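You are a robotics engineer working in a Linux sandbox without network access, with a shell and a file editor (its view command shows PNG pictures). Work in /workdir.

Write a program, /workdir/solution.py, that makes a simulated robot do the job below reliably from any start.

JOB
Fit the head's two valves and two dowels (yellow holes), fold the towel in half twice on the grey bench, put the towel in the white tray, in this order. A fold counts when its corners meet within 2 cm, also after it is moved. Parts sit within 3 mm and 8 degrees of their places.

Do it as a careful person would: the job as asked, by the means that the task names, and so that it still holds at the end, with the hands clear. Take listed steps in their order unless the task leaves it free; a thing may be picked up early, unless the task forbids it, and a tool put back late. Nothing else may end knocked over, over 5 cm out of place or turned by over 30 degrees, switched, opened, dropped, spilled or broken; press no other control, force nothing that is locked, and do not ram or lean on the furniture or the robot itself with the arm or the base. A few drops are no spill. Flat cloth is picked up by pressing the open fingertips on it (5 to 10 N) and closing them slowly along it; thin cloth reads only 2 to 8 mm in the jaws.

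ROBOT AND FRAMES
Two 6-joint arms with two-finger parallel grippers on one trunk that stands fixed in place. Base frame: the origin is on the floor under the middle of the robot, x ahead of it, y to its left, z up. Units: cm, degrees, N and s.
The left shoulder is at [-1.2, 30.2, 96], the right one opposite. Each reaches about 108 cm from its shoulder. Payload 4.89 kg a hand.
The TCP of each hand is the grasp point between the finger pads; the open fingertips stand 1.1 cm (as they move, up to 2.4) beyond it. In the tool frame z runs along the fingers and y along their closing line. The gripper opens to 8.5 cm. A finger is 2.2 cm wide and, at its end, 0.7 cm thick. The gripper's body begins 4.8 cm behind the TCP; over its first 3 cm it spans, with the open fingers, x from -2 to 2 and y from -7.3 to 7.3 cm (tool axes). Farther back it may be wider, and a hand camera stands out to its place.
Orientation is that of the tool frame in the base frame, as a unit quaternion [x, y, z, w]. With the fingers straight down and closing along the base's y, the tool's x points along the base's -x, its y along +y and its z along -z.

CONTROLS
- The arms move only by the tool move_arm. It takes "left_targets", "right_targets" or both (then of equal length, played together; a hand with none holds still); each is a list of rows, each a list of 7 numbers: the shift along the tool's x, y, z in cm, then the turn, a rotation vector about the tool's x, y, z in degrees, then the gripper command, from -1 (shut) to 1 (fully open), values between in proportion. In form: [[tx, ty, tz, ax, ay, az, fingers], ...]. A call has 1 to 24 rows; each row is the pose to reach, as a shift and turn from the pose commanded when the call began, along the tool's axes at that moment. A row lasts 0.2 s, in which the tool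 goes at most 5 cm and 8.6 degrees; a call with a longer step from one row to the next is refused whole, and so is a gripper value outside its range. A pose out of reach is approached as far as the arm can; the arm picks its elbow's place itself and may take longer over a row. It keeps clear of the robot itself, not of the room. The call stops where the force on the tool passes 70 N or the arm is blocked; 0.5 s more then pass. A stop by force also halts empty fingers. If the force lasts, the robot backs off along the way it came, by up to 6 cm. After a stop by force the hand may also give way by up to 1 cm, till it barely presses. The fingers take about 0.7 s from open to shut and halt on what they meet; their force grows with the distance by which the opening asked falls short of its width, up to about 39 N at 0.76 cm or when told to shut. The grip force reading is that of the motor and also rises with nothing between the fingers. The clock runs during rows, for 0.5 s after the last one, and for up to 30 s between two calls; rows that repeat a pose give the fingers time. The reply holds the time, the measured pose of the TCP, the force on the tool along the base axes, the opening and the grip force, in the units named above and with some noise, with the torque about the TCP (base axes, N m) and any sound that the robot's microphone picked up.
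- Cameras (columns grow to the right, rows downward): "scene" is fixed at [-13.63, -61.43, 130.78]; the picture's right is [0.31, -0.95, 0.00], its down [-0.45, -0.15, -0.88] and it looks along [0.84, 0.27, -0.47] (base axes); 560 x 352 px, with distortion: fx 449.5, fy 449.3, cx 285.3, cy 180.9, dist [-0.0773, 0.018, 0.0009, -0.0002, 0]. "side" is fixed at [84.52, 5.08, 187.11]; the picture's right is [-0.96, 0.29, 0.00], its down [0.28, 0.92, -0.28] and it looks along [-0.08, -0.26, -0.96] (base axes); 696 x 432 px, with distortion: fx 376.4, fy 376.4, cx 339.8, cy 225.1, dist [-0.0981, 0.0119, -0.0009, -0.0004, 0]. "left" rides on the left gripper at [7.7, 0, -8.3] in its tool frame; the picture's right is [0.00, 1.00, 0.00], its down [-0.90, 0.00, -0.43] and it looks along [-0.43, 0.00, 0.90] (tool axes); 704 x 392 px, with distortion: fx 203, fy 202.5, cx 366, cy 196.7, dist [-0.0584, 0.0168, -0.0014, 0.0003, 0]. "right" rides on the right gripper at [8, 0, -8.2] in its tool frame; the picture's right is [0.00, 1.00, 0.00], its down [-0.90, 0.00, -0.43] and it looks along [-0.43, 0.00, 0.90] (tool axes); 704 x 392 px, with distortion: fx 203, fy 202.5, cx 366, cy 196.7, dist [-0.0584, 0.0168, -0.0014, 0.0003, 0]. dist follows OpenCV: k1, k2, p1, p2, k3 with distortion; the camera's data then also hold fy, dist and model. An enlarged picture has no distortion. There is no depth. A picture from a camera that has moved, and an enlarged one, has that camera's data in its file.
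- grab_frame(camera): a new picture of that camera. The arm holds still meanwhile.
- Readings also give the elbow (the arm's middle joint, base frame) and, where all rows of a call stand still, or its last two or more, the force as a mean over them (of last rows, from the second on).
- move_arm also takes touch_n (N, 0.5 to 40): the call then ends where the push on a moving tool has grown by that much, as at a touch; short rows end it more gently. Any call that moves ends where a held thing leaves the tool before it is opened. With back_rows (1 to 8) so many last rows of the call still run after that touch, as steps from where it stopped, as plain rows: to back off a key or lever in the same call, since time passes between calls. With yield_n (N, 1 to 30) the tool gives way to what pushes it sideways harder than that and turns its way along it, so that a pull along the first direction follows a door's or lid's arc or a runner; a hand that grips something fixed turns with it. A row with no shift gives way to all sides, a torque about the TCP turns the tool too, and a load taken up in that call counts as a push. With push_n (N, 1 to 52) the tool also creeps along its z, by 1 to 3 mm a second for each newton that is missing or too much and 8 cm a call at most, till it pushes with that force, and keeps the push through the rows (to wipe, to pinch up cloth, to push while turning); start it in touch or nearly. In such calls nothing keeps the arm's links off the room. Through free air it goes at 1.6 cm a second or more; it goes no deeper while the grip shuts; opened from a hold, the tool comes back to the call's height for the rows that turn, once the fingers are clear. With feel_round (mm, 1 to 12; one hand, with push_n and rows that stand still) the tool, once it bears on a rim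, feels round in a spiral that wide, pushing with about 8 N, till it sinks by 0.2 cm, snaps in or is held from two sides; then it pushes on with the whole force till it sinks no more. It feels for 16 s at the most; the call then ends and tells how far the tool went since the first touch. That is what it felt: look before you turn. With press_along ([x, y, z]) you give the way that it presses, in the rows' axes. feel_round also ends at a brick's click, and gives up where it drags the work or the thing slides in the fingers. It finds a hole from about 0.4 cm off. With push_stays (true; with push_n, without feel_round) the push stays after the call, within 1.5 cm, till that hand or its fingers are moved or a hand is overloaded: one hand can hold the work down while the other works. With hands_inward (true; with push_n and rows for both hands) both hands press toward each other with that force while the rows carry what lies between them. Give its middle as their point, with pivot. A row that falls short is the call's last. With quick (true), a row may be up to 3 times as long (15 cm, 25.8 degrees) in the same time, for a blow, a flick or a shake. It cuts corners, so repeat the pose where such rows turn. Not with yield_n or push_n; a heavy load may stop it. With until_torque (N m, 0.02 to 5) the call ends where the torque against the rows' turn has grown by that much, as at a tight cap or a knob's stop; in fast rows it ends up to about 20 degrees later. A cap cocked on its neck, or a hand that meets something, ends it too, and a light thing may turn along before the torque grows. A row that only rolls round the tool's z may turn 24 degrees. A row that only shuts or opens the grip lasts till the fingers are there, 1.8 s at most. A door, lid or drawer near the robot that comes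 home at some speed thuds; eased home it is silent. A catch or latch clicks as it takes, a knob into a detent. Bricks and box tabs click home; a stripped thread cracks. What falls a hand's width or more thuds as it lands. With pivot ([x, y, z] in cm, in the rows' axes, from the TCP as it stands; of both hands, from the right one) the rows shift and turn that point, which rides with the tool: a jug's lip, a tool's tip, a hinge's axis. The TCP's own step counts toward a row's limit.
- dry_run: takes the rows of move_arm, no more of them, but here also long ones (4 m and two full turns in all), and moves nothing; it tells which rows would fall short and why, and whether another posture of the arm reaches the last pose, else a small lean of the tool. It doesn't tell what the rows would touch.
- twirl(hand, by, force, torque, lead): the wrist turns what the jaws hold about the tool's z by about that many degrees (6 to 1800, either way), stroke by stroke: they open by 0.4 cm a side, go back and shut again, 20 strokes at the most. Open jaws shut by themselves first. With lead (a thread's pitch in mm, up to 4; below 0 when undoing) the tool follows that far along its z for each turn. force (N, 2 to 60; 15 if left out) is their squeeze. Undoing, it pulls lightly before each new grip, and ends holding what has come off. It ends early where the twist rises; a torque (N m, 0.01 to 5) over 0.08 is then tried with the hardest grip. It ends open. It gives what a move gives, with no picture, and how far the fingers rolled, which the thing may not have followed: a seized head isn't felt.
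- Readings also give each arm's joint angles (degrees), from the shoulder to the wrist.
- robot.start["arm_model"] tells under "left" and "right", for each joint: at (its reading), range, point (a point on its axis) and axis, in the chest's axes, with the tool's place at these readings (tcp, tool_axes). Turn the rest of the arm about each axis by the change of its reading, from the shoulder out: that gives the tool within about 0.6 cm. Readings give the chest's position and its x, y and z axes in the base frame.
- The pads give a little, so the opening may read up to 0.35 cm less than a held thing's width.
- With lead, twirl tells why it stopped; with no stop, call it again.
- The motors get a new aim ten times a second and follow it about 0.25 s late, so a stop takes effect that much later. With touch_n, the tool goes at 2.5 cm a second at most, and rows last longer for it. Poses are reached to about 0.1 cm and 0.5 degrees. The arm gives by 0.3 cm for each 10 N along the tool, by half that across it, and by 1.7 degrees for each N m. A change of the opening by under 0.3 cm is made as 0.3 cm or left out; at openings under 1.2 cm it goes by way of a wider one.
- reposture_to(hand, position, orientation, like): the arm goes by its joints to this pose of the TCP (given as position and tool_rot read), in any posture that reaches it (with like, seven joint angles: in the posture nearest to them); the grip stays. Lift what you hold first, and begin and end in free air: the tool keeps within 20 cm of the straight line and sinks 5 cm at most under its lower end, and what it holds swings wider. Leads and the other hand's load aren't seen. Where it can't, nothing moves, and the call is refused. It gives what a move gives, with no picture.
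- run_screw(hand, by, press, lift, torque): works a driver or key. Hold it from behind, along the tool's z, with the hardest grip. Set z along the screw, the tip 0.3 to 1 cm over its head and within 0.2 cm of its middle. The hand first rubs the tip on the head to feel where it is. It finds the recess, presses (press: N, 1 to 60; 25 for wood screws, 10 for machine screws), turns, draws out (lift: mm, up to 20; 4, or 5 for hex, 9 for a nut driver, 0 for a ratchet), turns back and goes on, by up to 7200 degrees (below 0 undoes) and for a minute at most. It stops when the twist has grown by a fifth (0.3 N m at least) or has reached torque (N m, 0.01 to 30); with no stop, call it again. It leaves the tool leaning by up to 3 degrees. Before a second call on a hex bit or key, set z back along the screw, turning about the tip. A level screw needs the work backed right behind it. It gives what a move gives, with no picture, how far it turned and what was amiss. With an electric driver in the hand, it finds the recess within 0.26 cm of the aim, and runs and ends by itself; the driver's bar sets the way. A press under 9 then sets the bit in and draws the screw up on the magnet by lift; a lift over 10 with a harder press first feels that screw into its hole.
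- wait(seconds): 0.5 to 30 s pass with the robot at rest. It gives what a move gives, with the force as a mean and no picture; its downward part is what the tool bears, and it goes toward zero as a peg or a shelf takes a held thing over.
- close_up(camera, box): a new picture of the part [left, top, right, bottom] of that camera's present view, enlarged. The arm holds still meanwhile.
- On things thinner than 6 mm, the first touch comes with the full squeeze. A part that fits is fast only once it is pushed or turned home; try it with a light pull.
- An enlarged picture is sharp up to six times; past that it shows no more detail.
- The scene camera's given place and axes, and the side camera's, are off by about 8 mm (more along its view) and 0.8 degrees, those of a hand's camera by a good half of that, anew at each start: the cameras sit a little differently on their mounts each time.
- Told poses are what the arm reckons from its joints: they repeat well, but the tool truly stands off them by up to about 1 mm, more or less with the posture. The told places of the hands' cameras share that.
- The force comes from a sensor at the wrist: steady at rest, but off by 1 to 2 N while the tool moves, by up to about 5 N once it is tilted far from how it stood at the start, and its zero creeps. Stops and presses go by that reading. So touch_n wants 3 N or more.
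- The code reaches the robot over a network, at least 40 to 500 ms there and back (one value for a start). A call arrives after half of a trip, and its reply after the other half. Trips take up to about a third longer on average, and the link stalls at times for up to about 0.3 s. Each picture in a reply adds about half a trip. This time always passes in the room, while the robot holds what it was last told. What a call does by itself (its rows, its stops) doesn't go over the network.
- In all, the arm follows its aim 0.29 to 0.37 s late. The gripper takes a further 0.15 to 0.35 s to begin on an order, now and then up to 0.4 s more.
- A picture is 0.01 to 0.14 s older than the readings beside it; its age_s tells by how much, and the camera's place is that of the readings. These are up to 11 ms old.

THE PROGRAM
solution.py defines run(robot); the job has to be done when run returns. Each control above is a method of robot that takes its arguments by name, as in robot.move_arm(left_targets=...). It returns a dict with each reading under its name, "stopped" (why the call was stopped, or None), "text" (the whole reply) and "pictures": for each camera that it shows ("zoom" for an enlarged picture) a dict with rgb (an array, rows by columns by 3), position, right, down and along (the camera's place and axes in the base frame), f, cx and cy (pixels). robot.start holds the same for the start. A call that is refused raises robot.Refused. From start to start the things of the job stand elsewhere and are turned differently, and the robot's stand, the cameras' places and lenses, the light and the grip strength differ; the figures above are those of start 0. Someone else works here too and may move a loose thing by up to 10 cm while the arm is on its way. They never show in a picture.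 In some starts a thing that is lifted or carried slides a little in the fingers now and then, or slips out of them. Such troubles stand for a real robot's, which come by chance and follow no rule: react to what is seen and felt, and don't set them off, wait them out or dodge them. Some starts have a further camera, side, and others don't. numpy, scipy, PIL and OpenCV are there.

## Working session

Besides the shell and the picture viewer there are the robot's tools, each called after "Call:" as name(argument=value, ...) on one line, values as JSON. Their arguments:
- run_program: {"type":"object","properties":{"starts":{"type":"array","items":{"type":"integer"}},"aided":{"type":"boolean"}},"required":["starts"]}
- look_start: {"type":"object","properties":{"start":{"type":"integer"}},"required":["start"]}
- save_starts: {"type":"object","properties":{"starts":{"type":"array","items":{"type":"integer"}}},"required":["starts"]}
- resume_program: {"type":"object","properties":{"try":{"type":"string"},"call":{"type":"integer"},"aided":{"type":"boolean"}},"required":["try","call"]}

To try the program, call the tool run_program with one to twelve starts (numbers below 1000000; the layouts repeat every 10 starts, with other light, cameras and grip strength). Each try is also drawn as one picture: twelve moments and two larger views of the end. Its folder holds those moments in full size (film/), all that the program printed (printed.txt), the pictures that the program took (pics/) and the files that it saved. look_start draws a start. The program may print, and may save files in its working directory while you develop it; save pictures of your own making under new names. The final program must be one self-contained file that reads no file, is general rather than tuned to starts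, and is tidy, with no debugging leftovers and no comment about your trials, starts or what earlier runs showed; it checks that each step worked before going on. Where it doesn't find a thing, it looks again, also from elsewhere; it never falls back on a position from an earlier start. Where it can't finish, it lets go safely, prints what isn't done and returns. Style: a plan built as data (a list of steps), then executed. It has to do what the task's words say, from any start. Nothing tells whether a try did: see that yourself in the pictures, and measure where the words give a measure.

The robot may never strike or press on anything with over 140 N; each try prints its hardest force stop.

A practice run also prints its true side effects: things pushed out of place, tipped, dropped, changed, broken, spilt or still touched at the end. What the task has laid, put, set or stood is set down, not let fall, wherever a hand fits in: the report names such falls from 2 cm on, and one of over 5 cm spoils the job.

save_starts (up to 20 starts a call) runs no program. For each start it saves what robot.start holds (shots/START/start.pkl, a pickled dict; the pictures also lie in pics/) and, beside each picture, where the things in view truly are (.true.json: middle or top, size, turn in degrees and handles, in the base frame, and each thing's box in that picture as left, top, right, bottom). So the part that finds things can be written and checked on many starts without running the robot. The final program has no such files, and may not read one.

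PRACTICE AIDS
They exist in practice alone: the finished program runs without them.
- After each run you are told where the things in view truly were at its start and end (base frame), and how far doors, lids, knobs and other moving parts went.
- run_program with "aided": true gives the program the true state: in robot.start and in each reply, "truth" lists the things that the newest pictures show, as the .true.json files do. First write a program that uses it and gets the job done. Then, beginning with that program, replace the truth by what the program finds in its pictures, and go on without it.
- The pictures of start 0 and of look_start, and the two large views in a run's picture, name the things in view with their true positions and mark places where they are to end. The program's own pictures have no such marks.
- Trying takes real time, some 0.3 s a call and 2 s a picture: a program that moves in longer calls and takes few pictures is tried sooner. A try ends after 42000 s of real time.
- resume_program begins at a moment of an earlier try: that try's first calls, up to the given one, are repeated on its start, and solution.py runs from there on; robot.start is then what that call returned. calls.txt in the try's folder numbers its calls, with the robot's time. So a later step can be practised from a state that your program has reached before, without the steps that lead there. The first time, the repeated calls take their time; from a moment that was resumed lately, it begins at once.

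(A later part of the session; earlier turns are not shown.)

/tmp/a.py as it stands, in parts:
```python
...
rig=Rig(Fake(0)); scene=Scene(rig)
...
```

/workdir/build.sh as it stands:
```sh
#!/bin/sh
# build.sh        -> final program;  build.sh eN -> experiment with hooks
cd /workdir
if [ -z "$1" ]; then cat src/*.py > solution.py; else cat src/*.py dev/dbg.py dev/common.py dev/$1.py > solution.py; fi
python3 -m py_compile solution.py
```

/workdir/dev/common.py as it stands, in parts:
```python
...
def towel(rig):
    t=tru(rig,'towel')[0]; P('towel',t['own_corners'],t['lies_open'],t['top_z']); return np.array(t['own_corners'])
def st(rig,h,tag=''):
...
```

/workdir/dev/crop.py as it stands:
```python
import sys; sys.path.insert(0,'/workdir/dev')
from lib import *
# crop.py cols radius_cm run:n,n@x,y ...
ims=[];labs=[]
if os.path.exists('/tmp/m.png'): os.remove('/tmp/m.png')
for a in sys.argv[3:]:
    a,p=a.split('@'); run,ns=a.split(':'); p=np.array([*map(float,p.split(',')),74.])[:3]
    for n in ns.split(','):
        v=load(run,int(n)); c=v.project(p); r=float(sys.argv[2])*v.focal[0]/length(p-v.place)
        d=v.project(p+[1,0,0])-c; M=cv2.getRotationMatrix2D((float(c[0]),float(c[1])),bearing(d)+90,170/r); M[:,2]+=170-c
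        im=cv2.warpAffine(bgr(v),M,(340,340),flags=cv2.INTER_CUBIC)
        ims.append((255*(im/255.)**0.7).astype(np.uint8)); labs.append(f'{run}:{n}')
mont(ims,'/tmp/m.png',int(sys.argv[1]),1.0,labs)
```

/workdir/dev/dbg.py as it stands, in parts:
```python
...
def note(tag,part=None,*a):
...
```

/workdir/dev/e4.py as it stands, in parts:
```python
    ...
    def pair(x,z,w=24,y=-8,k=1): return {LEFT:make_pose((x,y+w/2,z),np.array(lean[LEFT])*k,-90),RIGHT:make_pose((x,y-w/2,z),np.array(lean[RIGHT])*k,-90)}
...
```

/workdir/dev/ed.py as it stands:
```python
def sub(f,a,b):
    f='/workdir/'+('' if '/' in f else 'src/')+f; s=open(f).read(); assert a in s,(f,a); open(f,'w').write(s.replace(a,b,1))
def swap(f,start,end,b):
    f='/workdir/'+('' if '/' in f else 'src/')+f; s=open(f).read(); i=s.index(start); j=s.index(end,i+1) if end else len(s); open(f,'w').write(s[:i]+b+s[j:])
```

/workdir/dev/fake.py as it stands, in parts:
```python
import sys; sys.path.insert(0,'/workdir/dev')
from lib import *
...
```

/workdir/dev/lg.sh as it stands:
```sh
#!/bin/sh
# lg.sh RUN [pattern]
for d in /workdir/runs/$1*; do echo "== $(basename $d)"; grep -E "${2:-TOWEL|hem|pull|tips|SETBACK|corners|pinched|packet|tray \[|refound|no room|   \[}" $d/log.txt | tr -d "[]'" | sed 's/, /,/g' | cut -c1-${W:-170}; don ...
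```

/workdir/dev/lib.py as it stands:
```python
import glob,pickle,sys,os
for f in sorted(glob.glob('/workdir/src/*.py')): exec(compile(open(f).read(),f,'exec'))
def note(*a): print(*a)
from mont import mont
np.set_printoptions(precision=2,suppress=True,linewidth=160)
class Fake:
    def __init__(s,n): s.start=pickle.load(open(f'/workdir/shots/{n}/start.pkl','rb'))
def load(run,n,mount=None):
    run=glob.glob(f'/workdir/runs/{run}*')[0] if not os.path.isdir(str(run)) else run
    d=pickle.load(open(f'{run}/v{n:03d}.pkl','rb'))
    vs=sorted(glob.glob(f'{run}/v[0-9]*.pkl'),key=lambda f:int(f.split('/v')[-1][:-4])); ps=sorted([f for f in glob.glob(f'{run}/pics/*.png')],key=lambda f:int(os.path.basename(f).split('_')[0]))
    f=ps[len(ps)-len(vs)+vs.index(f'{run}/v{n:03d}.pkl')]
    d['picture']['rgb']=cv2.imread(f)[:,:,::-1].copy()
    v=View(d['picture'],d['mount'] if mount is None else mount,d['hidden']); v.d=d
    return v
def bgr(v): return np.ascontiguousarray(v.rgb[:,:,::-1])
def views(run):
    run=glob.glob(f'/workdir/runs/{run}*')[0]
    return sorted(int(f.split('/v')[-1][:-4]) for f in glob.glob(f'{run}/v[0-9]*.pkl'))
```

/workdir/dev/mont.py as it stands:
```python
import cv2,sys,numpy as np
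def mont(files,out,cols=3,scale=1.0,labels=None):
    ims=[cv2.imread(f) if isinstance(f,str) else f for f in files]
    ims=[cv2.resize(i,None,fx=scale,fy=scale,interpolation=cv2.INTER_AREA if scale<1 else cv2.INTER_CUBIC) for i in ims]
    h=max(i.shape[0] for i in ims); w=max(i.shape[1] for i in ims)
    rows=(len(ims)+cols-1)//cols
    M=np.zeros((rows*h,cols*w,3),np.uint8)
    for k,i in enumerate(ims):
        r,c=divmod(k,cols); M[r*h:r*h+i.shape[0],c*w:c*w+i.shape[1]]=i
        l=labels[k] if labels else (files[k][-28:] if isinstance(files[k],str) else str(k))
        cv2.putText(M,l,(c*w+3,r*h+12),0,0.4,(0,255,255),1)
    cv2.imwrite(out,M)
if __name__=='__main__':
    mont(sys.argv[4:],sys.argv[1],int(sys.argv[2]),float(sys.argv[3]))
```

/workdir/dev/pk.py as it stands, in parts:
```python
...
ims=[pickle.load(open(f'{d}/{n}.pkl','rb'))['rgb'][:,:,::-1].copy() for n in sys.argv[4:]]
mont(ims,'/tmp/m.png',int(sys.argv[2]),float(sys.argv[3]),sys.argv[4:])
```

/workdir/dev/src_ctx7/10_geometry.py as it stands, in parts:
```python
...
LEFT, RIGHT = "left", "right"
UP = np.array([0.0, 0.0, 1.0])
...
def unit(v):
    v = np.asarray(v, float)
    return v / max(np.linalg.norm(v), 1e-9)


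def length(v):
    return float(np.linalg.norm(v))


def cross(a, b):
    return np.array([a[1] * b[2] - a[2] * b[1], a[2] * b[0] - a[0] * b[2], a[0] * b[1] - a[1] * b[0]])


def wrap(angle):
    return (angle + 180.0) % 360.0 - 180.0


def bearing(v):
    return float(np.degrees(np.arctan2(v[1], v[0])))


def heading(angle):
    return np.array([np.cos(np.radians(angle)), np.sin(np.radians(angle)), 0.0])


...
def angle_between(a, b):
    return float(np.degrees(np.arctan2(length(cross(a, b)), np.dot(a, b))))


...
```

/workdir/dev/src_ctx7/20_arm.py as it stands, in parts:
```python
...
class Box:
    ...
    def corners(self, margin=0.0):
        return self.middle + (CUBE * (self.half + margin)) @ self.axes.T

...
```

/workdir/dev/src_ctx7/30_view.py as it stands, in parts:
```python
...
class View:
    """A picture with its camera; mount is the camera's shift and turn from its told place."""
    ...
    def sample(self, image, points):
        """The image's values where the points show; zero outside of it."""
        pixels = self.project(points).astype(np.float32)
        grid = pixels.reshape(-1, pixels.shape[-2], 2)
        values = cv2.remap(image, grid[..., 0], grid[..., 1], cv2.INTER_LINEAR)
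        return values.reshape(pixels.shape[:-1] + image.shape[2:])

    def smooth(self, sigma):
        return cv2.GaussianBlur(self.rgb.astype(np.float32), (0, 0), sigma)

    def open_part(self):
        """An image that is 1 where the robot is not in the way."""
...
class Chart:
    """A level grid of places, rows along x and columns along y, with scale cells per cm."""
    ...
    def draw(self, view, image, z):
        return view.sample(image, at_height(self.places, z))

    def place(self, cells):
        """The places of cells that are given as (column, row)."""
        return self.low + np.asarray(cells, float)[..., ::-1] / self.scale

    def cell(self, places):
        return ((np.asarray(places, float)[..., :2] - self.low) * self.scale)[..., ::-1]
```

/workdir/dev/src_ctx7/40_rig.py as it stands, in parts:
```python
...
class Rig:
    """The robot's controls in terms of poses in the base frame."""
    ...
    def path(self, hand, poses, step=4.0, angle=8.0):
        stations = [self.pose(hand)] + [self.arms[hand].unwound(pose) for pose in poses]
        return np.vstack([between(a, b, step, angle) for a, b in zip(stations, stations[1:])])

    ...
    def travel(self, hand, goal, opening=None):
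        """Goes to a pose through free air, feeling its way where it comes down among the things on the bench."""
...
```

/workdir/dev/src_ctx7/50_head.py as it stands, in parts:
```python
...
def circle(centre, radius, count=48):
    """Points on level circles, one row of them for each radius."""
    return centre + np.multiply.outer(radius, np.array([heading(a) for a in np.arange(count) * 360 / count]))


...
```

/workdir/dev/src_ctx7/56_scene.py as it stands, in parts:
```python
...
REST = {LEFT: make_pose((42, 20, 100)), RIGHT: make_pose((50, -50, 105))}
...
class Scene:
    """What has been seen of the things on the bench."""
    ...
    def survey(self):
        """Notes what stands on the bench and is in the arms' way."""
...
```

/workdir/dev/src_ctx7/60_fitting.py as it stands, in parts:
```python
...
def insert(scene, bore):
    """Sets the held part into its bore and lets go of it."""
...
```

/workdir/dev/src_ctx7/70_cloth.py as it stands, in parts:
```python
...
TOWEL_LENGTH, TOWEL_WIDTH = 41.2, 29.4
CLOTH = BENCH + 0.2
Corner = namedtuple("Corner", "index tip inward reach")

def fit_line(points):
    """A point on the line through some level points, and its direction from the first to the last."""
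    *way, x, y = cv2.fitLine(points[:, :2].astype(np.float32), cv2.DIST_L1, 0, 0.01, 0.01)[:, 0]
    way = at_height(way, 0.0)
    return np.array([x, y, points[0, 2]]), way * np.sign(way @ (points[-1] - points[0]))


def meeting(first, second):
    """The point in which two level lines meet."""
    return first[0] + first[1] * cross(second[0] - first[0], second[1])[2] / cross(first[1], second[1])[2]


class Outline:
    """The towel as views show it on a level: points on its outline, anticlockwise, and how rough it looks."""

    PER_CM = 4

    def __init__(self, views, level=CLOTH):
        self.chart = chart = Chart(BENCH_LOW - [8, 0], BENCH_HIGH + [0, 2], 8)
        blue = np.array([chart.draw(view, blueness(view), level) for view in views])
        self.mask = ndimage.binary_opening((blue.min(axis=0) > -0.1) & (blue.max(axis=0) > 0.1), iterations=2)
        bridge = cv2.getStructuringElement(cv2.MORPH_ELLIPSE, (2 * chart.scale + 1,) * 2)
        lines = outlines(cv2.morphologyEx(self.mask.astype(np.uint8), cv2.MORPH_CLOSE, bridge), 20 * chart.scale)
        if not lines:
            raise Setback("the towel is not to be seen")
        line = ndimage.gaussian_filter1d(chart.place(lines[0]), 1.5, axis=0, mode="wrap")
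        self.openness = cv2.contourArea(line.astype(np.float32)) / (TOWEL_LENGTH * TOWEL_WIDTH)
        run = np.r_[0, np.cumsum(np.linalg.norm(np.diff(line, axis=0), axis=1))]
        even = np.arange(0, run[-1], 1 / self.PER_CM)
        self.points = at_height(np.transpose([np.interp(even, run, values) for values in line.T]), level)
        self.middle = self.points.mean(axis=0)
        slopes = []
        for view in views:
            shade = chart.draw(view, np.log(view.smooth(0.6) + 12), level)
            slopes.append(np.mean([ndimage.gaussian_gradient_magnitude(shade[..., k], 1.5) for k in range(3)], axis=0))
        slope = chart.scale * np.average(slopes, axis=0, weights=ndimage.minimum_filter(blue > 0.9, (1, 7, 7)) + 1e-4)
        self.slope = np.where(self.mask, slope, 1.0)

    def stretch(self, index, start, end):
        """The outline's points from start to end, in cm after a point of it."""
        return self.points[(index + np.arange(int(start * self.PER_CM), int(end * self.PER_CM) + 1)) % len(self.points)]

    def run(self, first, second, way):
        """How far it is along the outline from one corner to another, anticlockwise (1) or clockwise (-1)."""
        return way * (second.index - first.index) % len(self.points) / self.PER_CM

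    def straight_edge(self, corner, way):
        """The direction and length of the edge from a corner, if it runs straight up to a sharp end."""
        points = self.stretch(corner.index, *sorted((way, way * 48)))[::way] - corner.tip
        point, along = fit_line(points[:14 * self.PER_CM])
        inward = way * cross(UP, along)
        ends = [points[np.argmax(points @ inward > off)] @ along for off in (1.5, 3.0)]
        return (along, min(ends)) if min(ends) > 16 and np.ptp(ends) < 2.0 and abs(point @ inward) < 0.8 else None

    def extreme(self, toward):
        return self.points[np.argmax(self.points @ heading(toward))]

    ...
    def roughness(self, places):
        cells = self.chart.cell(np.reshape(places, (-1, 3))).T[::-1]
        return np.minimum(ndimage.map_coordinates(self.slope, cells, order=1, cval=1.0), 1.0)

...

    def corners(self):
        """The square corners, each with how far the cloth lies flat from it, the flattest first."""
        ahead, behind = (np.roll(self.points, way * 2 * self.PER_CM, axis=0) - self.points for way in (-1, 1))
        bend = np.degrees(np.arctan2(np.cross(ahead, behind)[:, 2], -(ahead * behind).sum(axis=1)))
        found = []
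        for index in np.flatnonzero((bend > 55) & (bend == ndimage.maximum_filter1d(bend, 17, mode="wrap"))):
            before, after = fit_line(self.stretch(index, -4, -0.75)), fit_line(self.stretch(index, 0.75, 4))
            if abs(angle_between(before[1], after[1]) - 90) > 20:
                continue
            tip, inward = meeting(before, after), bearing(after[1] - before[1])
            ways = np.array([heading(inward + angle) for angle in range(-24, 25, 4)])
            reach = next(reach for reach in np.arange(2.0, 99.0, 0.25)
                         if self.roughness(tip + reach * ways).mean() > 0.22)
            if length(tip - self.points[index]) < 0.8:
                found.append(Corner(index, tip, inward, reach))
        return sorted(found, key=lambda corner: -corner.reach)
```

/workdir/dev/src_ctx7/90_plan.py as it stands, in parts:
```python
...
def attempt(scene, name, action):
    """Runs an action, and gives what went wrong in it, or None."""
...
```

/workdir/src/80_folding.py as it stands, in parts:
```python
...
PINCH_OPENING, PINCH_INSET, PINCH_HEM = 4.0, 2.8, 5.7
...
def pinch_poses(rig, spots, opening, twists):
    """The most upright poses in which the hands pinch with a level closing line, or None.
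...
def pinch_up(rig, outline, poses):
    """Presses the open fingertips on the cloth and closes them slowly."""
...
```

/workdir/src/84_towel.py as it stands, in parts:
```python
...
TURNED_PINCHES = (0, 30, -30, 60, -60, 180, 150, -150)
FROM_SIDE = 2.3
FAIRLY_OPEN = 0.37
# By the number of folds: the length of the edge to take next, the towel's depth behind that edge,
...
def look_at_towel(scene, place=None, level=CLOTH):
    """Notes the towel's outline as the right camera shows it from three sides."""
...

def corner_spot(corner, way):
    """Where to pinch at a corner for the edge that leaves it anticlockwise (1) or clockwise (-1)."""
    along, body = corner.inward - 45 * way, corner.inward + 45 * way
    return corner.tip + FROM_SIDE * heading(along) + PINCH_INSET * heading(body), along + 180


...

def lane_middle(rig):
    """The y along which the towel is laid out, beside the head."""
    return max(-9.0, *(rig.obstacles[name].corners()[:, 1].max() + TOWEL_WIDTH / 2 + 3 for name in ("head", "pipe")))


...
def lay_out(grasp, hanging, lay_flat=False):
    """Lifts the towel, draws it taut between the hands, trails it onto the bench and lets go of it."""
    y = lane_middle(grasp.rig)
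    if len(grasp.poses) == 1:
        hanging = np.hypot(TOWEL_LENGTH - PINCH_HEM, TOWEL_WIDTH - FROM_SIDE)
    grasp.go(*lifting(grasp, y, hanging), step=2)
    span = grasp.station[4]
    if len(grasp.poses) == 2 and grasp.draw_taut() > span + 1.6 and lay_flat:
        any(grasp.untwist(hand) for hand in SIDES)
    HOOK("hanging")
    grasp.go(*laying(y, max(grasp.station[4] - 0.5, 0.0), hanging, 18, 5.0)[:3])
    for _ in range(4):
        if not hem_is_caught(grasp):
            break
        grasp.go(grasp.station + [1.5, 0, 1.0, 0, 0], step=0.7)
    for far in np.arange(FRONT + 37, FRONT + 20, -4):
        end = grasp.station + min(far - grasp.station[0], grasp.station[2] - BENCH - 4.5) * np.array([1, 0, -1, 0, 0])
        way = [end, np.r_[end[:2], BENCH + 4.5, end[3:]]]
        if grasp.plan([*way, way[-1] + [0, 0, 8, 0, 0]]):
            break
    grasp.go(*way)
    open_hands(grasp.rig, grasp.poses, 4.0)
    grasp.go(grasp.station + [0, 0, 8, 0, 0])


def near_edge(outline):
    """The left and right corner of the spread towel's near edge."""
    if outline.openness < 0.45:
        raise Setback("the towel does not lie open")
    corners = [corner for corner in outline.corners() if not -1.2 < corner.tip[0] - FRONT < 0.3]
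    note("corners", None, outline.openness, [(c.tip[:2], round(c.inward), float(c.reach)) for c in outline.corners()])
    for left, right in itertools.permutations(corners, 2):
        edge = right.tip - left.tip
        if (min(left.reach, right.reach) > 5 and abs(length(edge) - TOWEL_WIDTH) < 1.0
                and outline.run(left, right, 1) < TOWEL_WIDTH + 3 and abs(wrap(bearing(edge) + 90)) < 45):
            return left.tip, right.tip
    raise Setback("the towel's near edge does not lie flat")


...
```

```bash
cd /workdir && cat > dev/states.py <<'E'
import sys; sys.path.insert(0,'/workdir/dev')
from lib import *
import lib,re
lib.note=lambda *a:None
def triples(run):
    """view numbers of each look_at_towel in a run"""
    d=glob.glob(f'/workdir/runs/{run}*')[0]; vs=views(run); out=[]
    info={n:pickle.load(open(f'{d}/v{n:03d}.pkl','rb')) for n in vs}
    for a,b,c in zip(vs,vs[1:],vs[2:]):
        ys=[info[k]['poses'][RIGHT][5] for k in (a,b,c)]
        if all(info[k]['camera']==RIGHT for k in (a,b,c)) and np.abs(np.sort(wrap(np.array(ys)))-[0,45,150]).max()<4 and abs(ys[1]-45)<4: out.append((a,b,c))
    return out
def picks(run):
    d=glob.glob(f'/workdir/runs/{run}*')[0]; out={}
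    for l in open(d+'/log.txt'):
        m=re.match(r"(\d+) \d+s spots (\{.*?\}) (\{.*\})",l)
        if m: out[int(m[1])]=eval(m[2])
    return out
def true_corners(v):
    t=[t for t in v.d['truth'] or [] if t['name']=='towel']
    return np.array(t[0]['own_corners']) if t else np.zeros((0,3))
def top(run,tr,S=7,k=1,marks=True):
    vs=[load(run,n) for n in tr]; o=Outline(vs)
    ch=Chart((56,-30),(104,14),S); v=min(vs,key=lambda v:length(v.place[:2]-o.middle[:2]))
    im=ch.draw(v,bgr(v),CLOTH); im=np.ascontiguousarray((255*(im/255.)**0.7).astype(np.uint8)[::-1,::-1])
    H,W=im.shape[:2]; px=lambda p:tuple(int(round(q)) for q in np.array([W-1,H-1])-ch.cell(p))
    if marks:
        for i,c in enumerate(true_corners(vs[-1])): cv2.circle(im,px(c),2,(0,0,255),-1); cv2.putText(im,str(i),np.add(px(c),[4,-4]),0,0.4,(0,0,255),1)
        for c in o.corners(): cv2.line(im,px(c.tip),px(c.tip+min(c.reach,8)*heading(c.inward)),(0,255,255),1)
        ps=picks(run); nxt=[n for n in ps if tr[2]<=n<=tr[2]+2]
        for p,a in (ps[nxt[-1]].values() if nxt else []): cv2.circle(im,px(np.array(p)),4,(0,255,0),1); cv2.line(im,px(np.array(p)),px(np.array(p)+2.5*heading(a)),(0,255,0),1)
    return im,f'{run[:3]}/{run.split("start")[-1]}:{tr[2]} {o.openness:.2f}'
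if __name__=='__main__':
    ims=[];labs=[]
    if os.path.exists('/tmp/m.png'): os.remove('/tmp/m.png')
    for a in sys.argv[3:]:
        run,_,sl=a.partition('@')
        for d in sorted(glob.glob(f'/workdir/runs/{run}*')):
            r=os.path.basename(d)
            for tr in eval(f'triples(r)[{sl or ":"}]'):
                im,l=top(r,tr,float(sys.argv[2])); ims.append(im); labs.append(l)
    mont(ims,'/tmp/m.png',int(sys.argv[1]),1.0,labs)
E
python3 dev/states.py 4 7 069; W=150 dev/lg.sh 069 "pinched|SETBACK|hanging"
```

```text
== 069_start50
42 76s pinched right,73.15,0.8,1.2,8.5,0.25
  TOWEL hanging 66.0,-17.7,86.4,62.6,-5.7,76.1,62.4,-5.4,98.0,64.4,-6.7,120.2 0.13 122.6
65 141s pinched right,73.22,-0.9,-0.5,7.2,0.36
  TOWEL hanging 68.7,-10.9,101.0,61.9,-5.2,119.2,57.9,-4.8,87.0,73.1,-11.8,80.6 0.15 122.8
88 204s pinched right,73.24,-0.2,-1.2,7.0,0.25
  TOWEL hanging 60.0,-3.0,76.6,64.7,-3.7,88.9,62.8,-5.8,121.0,61.4,-12.2,94.7 0.11 122.7
111 268s pinched right,73.16,0.6,-0.5,6.3,0.2
  TOWEL hanging 63.9,-8.4,121.3,65.5,-1.7,95.6,70.6,-8.7,75.8,69.7,-10.1,86.1 0.09 122.5
133 331s pinched right,73.25,1.1,-0.6,6.5,0.2
  TOWEL hanging 73.6,-5.7,81.7,66.4,-1.5,81.3,60.4,-1.1,119.2,66.7,-9.4,105.7 0.13 122.6
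155 393s pinched right,73.28,1.2,-0.4,8.1,0.25
  TOWEL hanging 61.4,-12.6,103.2,62.2,-1.3,115.4,63.3,-5.0,82.9,69.0,-11.5,81.1 0.12 121.9
```

View /tmp/m.png

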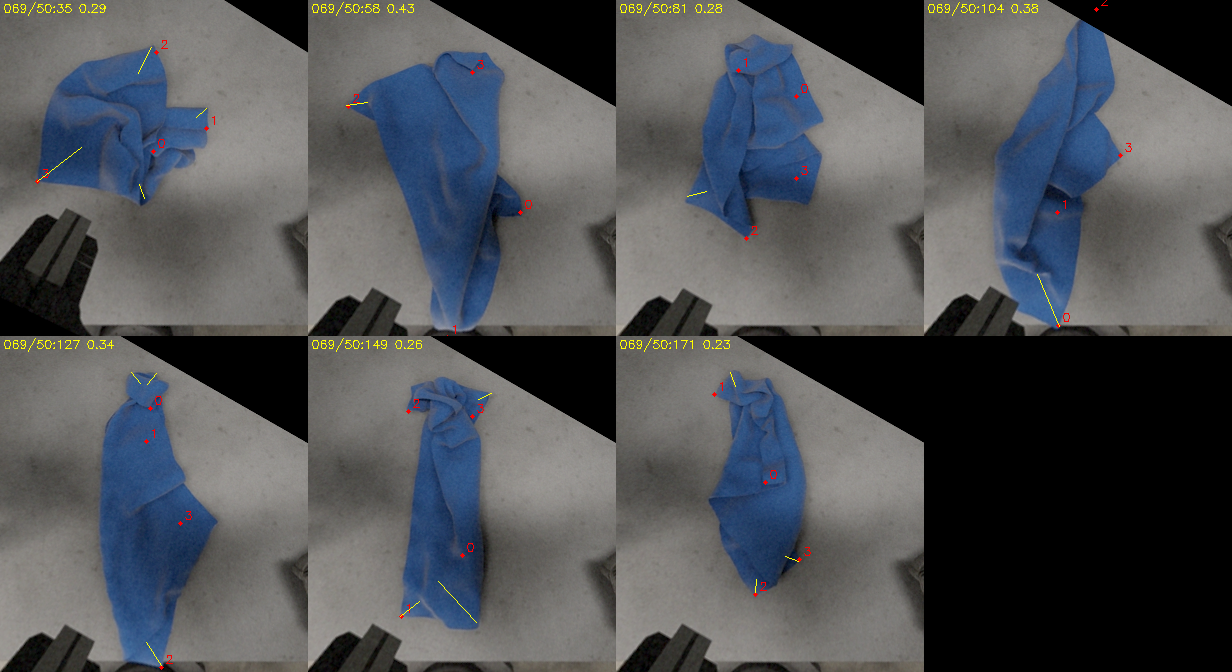

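```bash
cd /workdir && python3 dev/crop.py 3 11 069:145,147,149@69,-5 069:123,125,127@70,-10 069:100,102,104@66,-6; python3 - <<'E'
import sys; sys.path.insert(0,'/workdir/dev')
from lib import *
for n in (145,147,149):
    v=load('069',n); print(v.rgb.shape,v.focal,v.place)
E
```

```text
(390, 704, 3) [322.7 322.7] [ 54.77  -0.61 111.13]
(390, 704, 3) [324. 324.] [ 71.66 -30.7  110.46]
(390, 704, 3) [322.7 322.7] [ 85.5  -11.26 117.17]
```

View /tmp/m.png

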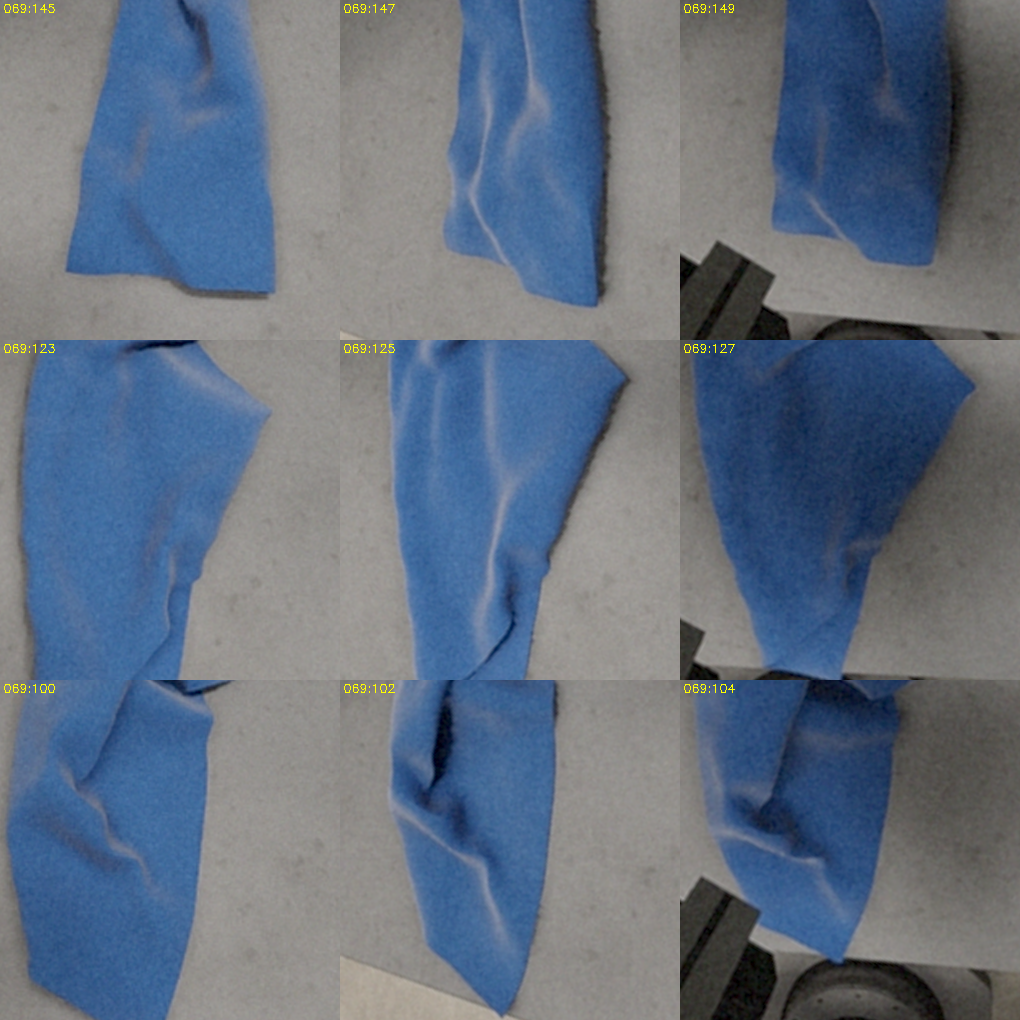

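```bash
cd /workdir && cat > /tmp/h1.py <<'E'
import sys; sys.path.insert(0,'/workdir/dev')
from states import *
def bulge(o,vs):
    t=np.roll(o.points,-2,axis=0)-np.roll(o.points,2,axis=0); out=np.cross(t,UP); out/=np.linalg.norm(out,axis=1,keepdims=True)
    P=o.points[:,None]+np.array([0.35,0.6,1.0,1.5])[:,None]*out[:,None]
    res=[]
    for v in vs:
        s=v.sample(np.log(v.smooth(0.7)+12),P); ok=v.sample(v.open_part(),P).min(axis=1)>0.99
        res.append(np.ptp(s[...,0],axis=1)*ok)
    return ndimage.median_filter(np.max(res,axis=0),7,mode='wrap')
ims=[];labs=[]
for r,sl in (('069_start50',slice(0,7)),('067_start46',slice(0,4)),('067_start49',slice(0,4))):
    for tr in triples(r)[sl]:
        S=6; im,l=top(r,tr,S); vs=[load(r,n) for n in tr]; o=Outline(vs); b=bulge(o,vs)
        ch=Chart((56,-30),(104,14),S); H,W=im.shape[:2]
        for p,q in zip(o.points,b):
            cv2.circle(im,tuple(int(round(x)) for x in np.array([W-1,H-1])-ch.cell(p)),1,(0,255,0) if q<0.1 else (0,200,255) if q<0.2 else (255,0,255),-1)
        ims.append(im); labs.append(l)
mont(ims,'/tmp/m.png',5,1.0,labs)
E
python3 /tmp/h1.py
```

```text
(no output)
```

View /tmp/m.png

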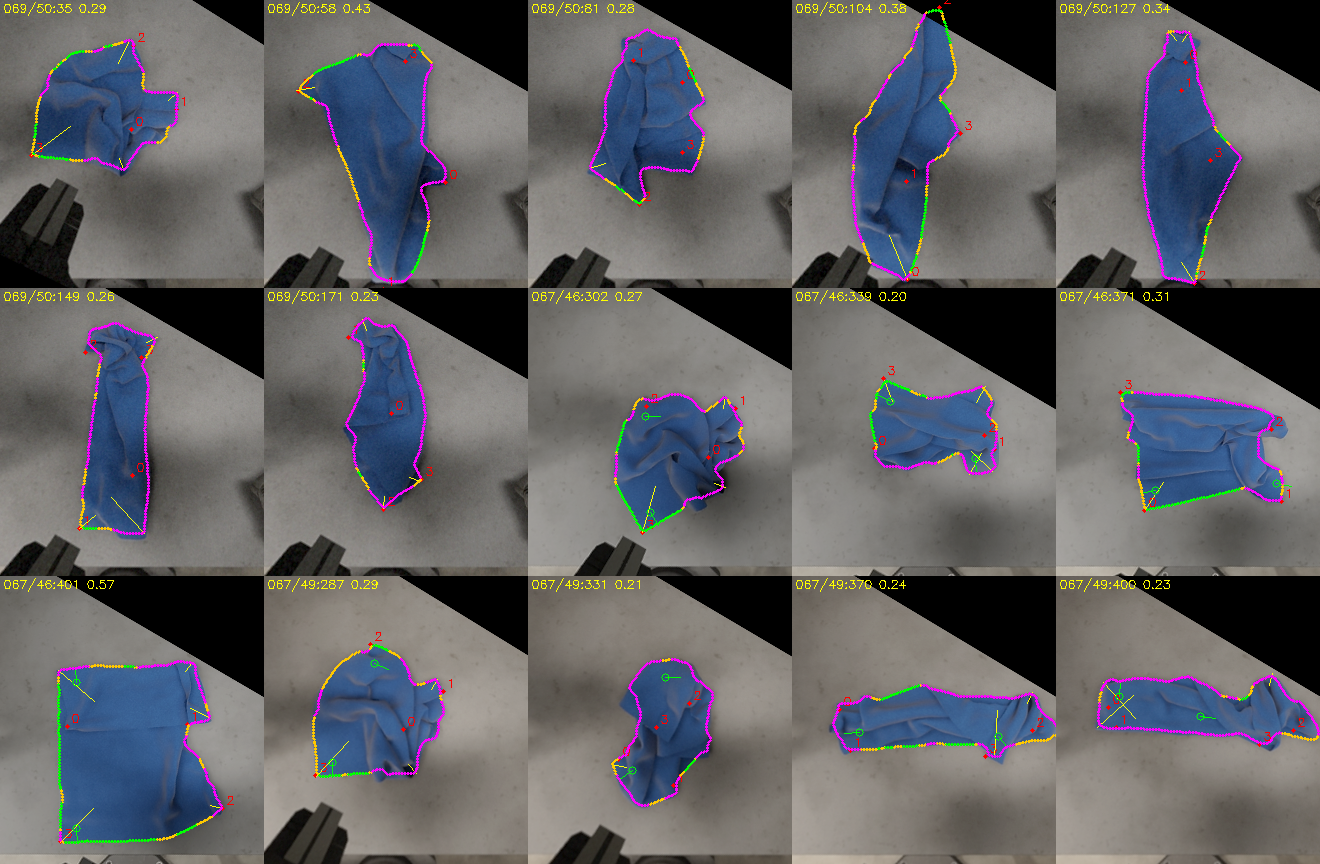

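```bash
cd /workdir && cat > dev/p1.py <<'E'
from ed import *
sub('70_cloth.py','Corner = namedtuple("Corner", "index tip inward reach")','Corner = namedtuple("Corner", "index tip inward askew reach")')
sub('70_cloth.py','''"""The towel as views show it on a level: points on its outline, anticlockwise, and how rough it looks."""
''','''"""The towel as views show it on a level: points on its outline, anticlockwise, and how rough it looks.

    Beside a hem that lies flat all views show the bare ground; beside a fold some show its shadow or its bulk.
    """
''')
sub('70_cloth.py','''        slopes = []
        for view in views:
            shade = chart.draw(view, np.log(view.smooth(0.6) + 12), level)
''','''        outward = np.array([unit(cross(step, UP)) for step in np.gradient(self.points, axis=0)])
        beside = self.points[:, None] + np.c_[[0.4, 0.65, 1.0, 1.5]] * outward[:, None]
        slopes, bulks = [], []
        for view in views:
            image = np.log(view.smooth(0.6) + 12)
            bulks.append(np.ptp(view.sample(image, beside)[..., 0], axis=1) * view.sample(view.open_part(), beside).min(1))
            shade = chart.draw(view, image, level)
''')
sub('70_cloth.py','''        self.slope = np.where(self.mask, slope, 1.0)

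    def stretch(self, index, start, end):
        """The outline's points from start to end, in cm after a point of it."""
        return self.points[(index + np.arange(int(start * self.PER_CM), int(end * self.PER_CM) + 1)) % len(self.points)]
''','''        self.slope = np.where(self.mask, slope, 1.0)
        self.hem = 1 / (1 + (np.max(bulks, axis=0) / 0.2) ** 3)

    def indices(self, index, start, end):
        """Those of the outline's points between start and end, in cm after a point of it."""
        first, last = sorted(int(run * self.PER_CM) for run in (start, end))
        return (index + np.arange(first, last + 1)) % len(self.points)

    def stretch(self, index, start, end):
        return self.points[self.indices(index, start, end)]

    def hem_share(self, index, start, end):
        return self.hem[self.indices(index, start, end)].mean()
''')
swap('70_cloth.py','    def straight_edge(','    def extreme(','')
swap('70_cloth.py','    def corners(self):',None,'''    def corners(self):
        """The outline's corners, each with how far it is from square and how far the cloth lies flat from it."""
        ahead, behind = (np.roll(self.points, way * 2 * self.PER_CM, axis=0) - self.points for way in (-1, 1))
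        bend = np.degrees(np.arctan2(np.cross(ahead, behind)[:, 2], -(ahead * behind).sum(axis=1)))
        found = []
        for index in np.flatnonzero((bend > 48) & (bend == ndimage.maximum_filter1d(bend, 17, mode="wrap"))):
            before, after = fit_line(self.stretch(index, -4, -0.75)), fit_line(self.stretch(index, 0.75, 4))
            askew, inward = abs(angle_between(before[1], after[1]) - 90), bearing(after[1] - before[1])
            tip = meeting(before, after) if askew < 45 else self.points[index]
            if length(tip - self.points[index]) > 0.8:
                tip, askew = self.points[index], askew + 20
            ways = np.array([heading(inward + angle) for angle in range(-24, 25, 4)])
            reach = next(reach for reach in np.arange(2.0, 99.0, 0.25)
                         if self.roughness(tip + reach * ways).mean() > 0.22)
            found.append(Corner(index, tip, inward, askew, reach))
        return found


''')
sub('84_towel.py','corners = [corner for corner in outline.corners() if not -1.2','corners = [corner for corner in outline.corners() if corner.askew < 20 and not -1.2')
E
python3 dev/p1.py; sed -i 's/min(c.reach,8)\*heading/min(c.reach,8)*heading/' dev/states.py
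cat > dev/cfeat.py <<'E'
import sys; sys.path.insert(0,'/workdir/dev')
from states import *
def outlines_of(prefixes):
    """(run, last view, outline, true corners) of unfolded states"""
    for p in prefixes:
        for d in sorted(glob.glob(f'/workdir/runs/{p}*')):
            r=os.path.basename(d)
            for tr in triples(r):
                f=f'/workdir/dev/cache/{r}_{tr[2]}.pkl'
                if os.path.exists(f): raw=pickle.load(open(f,'rb'))
                else:
                    vs=[load(r,n) for n in tr]; raw=([(v.d['picture'],v.d['mount'],v.hidden) for v in vs],true_corners(vs[-1])); pickle.dump(raw,open(f,'wb'))
                C=raw[1]
                if not len(C) or np.linalg.norm(C[0]-C[3])<3 and np.linalg.norm(C[1]-C[2])<3: continue
                yield r,tr[2],Outline([View(*a) for a in raw[0]]),C
def feats(o,c):
    return [o.hem_share(c.index,-4,0),o.hem_share(c.index,0,4),c.askew,min(c.reach,8),c.tip[0]-o.extreme(180)[0]]
if __name__=='__main__':
    rows=[]
    for r,n,o,C in outlines_of(sys.argv[1:]):
        for c in o.corners(): rows.append([np.linalg.norm((C-c.tip)[:,:2],axis=1).min()<1.5,*feats(o,c)])
    R=np.array(rows,float); y=R[:,0]; X=np.c_[np.ones(len(R)),R[:,1:3].mean(1),R[:,3]/30,R[:,4]/8,np.minimum(R[:,5],15)/15]
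    from scipy.optimize import minimize
    w=minimize(lambda w:np.logaddexp(0,-(2*y-1)*(X@w)).sum()+0.05*w[1:]@w[1:],np.zeros(5)).x; p=1/(1+np.exp(-X@w))
    print(len(R),y.sum(),'w',w)
    for a,b in ((0,.1),(.1,.3),(.3,.5),(.5,.7),(.7,.9),(.9,1)): m=(p>a)&(p<=b); print(a,b,m.sum(),y[m].sum())
E
mkdir -p dev/cache; python3 dev/cfeat.py 063 067 069
```

```text
111 40.0 w [-1.59  3.58  0.32  0.41 -1.67]
0 0.1 9 2.0
0.1 0.3 53 9.0
0.3 0.5 18 7.0
0.5 0.7 17 9.0
0.7 0.9 10 9.0
0.9 1 4 4.0
```

```bash
cd /workdir && cat > dev/p1.py <<'E'
from ed import *
swap('84_towel.py','def corner_spot(','def lane_middle(','''def corner_spot(corner, way, from_side=FROM_SIDE):
    """Where to pinch at a corner for the edge that leaves it anticlockwise (1) or clockwise (-1)."""
    along, body = corner.inward - 45 * way, corner.inward + 45 * way
    return corner.tip + from_side * heading(along) + PINCH_INSET * heading(body), along + 180


def genuine(outline, corner):
    """The chance that a corner of the outline is one of the towel's own, which are flat and hang lowest."""
    behind = min(corner.tip[0] - outline.extreme(180)[0], 15)
    return 1 / (1 + np.exp(1.6 - 3.6 * outline.hem_share(corner.index, -4, 4) - 0.1 * min(corner.reach, 8) + 0.08 * behind))


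def edge_spots(outline, corner, way, corners):
    """Pairs of spots at a corner and far along an edge from it, each with its promise of being a whole short hem."""
    first, ends = corner_spot(corner, way), []
    for run in range(13, 28, 2):
        point, along = fit_line(outline.stretch(corner.index, way * run - 2, way * run + 2))
        worth = 0.3 * outline.hem_share(corner.index, way * run - 2, way * run + 2)
        ends.append((run + FROM_SIDE, worth, (point + PINCH_INSET * cross(UP, along), bearing(way * along))))
    for other in corners:
        run, worth = outline.run(corner, other, way), genuine(outline, other)
        flap = np.clip(TOWEL_WIDTH - run, 2 * FROM_SIDE, 6.6 if worth < 0.5 else 2 * FROM_SIDE)
        ends.append((run, 0.3 + 0.7 * worth, corner_spot(other, -way, flap / 2)))
    for run, worth, second in ends:
        bar = second[0] - first[0]
        if length(bar) > 9 and run < TOWEL_WIDTH + 8:
            deep = ((outline.points - first[0]) @ cross(UP, way * unit(bar))).max() > TOWEL_WIDTH
            flaws = abs(run - TOWEL_WIDTH) / 12 + 2 * outline.roughness(circle(second[0], [0.5, 1.0, 1.5])).mean()
            hem = outline.hem_share(corner.index, 0, way * run)
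            yield genuine(outline, corner) * (0.15 + worth) * (0.1 + hem) ** 2 * np.exp(0.7 * deep - flaws), first, second


def pinch_spots(outline, doubt):
    """Spots for the hands, the best first; with doubt, chance has a say. One hand alone is the last resort."""
    corners = sorted(outline.corners(), key=lambda corner: -genuine(outline, corner))
    pairs = [pair for corner in corners for way in (1, -1) for pair in edge_spots(outline, corner, way, corners)]
    for promise, *spots in sorted(pairs, key=lambda pair: -pair[0] * np.random.lognormal(0.0, doubt))[:12]:
        if promise > LEAST_PROMISE:
            note("promise", None, 100 * promise)
            yield dict(zip((RIGHT, LEFT), sorted(spots, key=lambda spot: spot[0] @ heading(125))))
    for corner in corners:
        yield {RIGHT: corner_spot(corner, 1)}
    for toward in range(0, 360, 45):
        yield {RIGHT: (outline.extreme(toward) - 4.0 * heading(toward), toward + 90)}


''')
sub('84_towel.py','FAIRLY_OPEN = 0.37','FAIRLY_OPEN, LEAST_PROMISE = 0.55, 0.002')
sub('84_towel.py','hanging = np.hypot(TOWEL_LENGTH - PINCH_HEM, TOWEL_WIDTH - FROM_SIDE)','hanging = np.hypot(TOWEL_LENGTH, TOWEL_WIDTH) - PINCH_INSET')
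E
python3 dev/p1.py
cat > dev/choice.py <<'E'
import sys; sys.path.insert(0,'/workdir/dev')
from cfeat import *
ims=[];labs=[]; S=float(sys.argv[2]); pr=[0]
lib.note=lambda t,_,*a: pr.append(a[0]) if t=='promise' else None
if os.path.exists('/tmp/m.png'): os.remove('/tmp/m.png')
for a in sys.argv[3:]:
  run,_,only=a.partition('@')
  for r,n,o,C in outlines_of([run]):
    if only and str(n) not in only.split(','): continue
    raw=pickle.load(open(f'/workdir/dev/cache/{r}_{n}.pkl','rb')); v=min((View(*a) for a in raw[0]),key=lambda v:length(v.place[:2]-o.middle[:2]))
    ch=Chart((56,-30),(102,14),S); im=np.ascontiguousarray((255*(ch.draw(v,bgr(v),CLOTH)/255.)**0.7).astype(np.uint8)[::-1,::-1])
    H,W=im.shape[:2]; px=lambda p:tuple(int(round(q)) for q in np.array([W-1,H-1])-ch.cell(p))
    for p in o.points[o.hem>0.5]: cv2.circle(im,px(p),0,(255,255,255),-1)
    for i,c in enumerate(C): cv2.circle(im,px(c),2,(0,0,255),-1); cv2.putText(im,str(i),np.add(px(c),[4,-4]),0,0.4,(0,0,255),1)
    pr[:]=[0]; s=next(pinch_spots(o,0))
    for p,a in s.values(): cv2.circle(im,px(p),4,(0,255,0),1); cv2.line(im,px(p),px(p+2.5*heading(a)),(0,255,0),1)
    try: near_edge(o); ok='OK'
    except Setback: ok=''
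    ims.append(im); labs.append(f'{r[:3]}/{r.split("start")[-1]}:{n} {o.openness:.2f} p{pr[-1]:.1f} {ok}')
mont(ims,'/tmp/m.png',int(sys.argv[1]),1.0,labs)
E
python3 dev/choice.py 6 5.3 067 069
```

```text
(no output)
```

View /tmp/m.png

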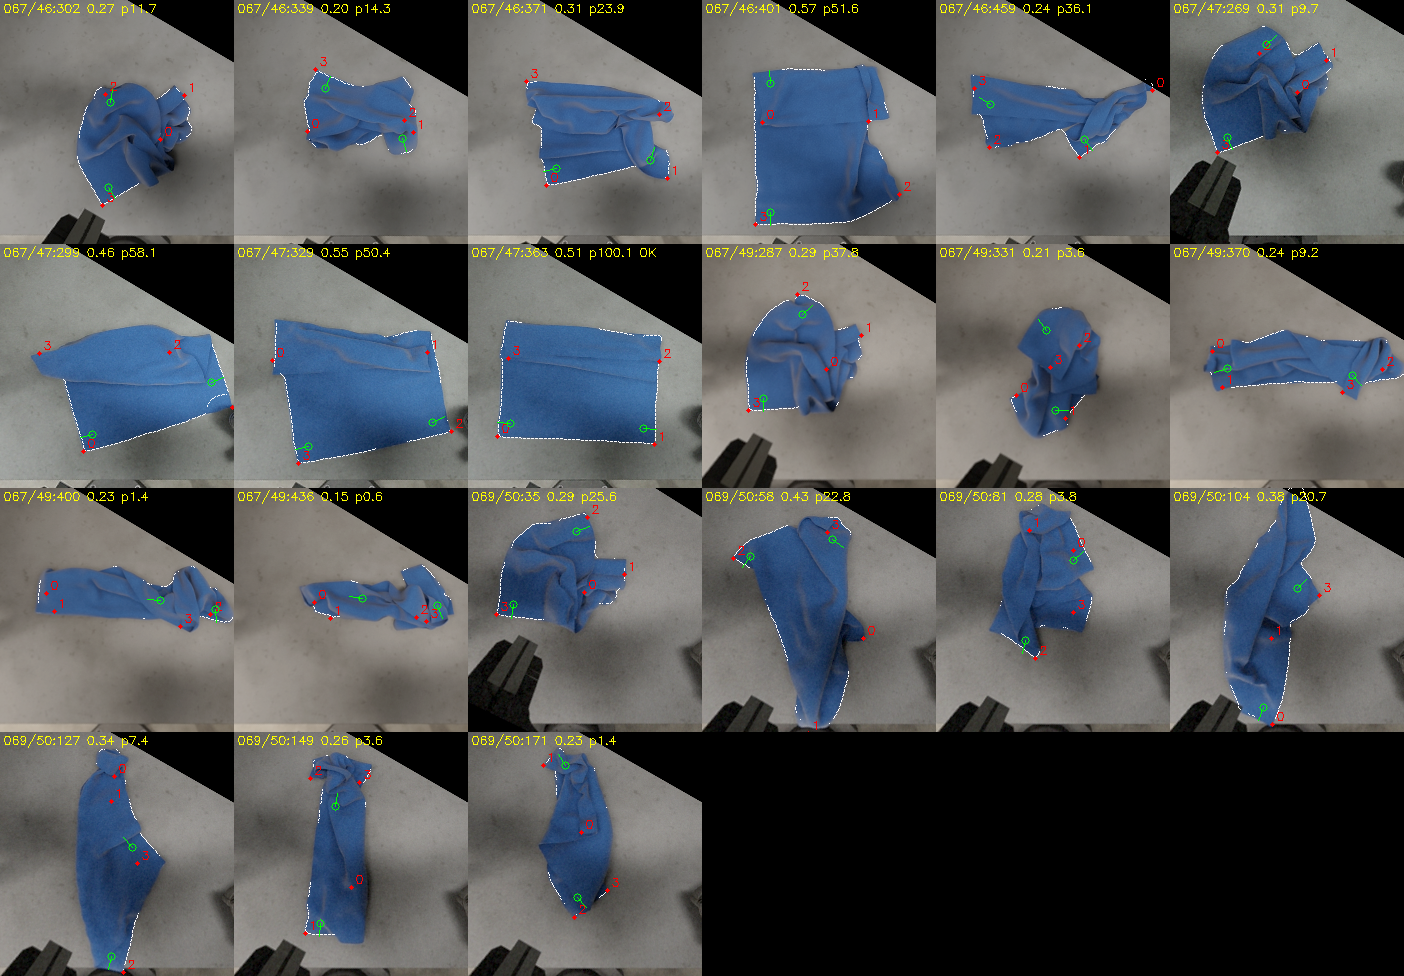

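```bash
cd /workdir && cat > dev/p1.py <<'E'
from ed import *
sub('84_towel.py','''            hem = outline.hem_share(corner.index, 0, way * run)
            yield genuine(outline, corner) * (0.15 + worth) * (0.1 + hem) ** 2 * np.exp(0.7 * deep - flaws), first, second
''','''            flaws += run * max(0.9 - outline.hem_share(corner.index, 0, way * run), 0) / 7
            yield genuine(outline, corner) * (0.15 + worth) * np.exp(0.7 * deep - flaws), first, second
''')
sub('84_towel.py','0.55, 0.002','0.55, 0.02')
E
python3 dev/p1.py
cat > dev/e45.py <<'E'
# repeated spreads; one-hand mess-up after each success
def run(robot):
    scene=Scene(Rig(robot)); rig=scene.rig; rig.travel(LEFT,REST[LEFT])
    while attempt(scene,'survey',lambda s:s.survey()): pass
    look_at_towel(scene,rig.obstacles['towel'].middle)
    def mess(scene):
        o=scene.towel; c=min(o.corners(),key=lambda c:c.tip[0]+c.tip[1]); scene.towel=None
        pinch_up(rig,o,pinch_poses(rig,{RIGHT:corner_spot(c,-1)},PINCH_OPENING,TURNED_PINCHES))
    for k in range(ROUNDS):
        note('STEP spread')
        if attempt(scene,'spread',spread) is None:
            note('SPREAD OK')
            if k>ROUNDS-3: break
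            attempt(scene,'mess',mess)
        attempt(scene,'clear',put_towel_down)
ROUNDS=7
E
./build.sh e45 && echo ok
```

```text
ok
```

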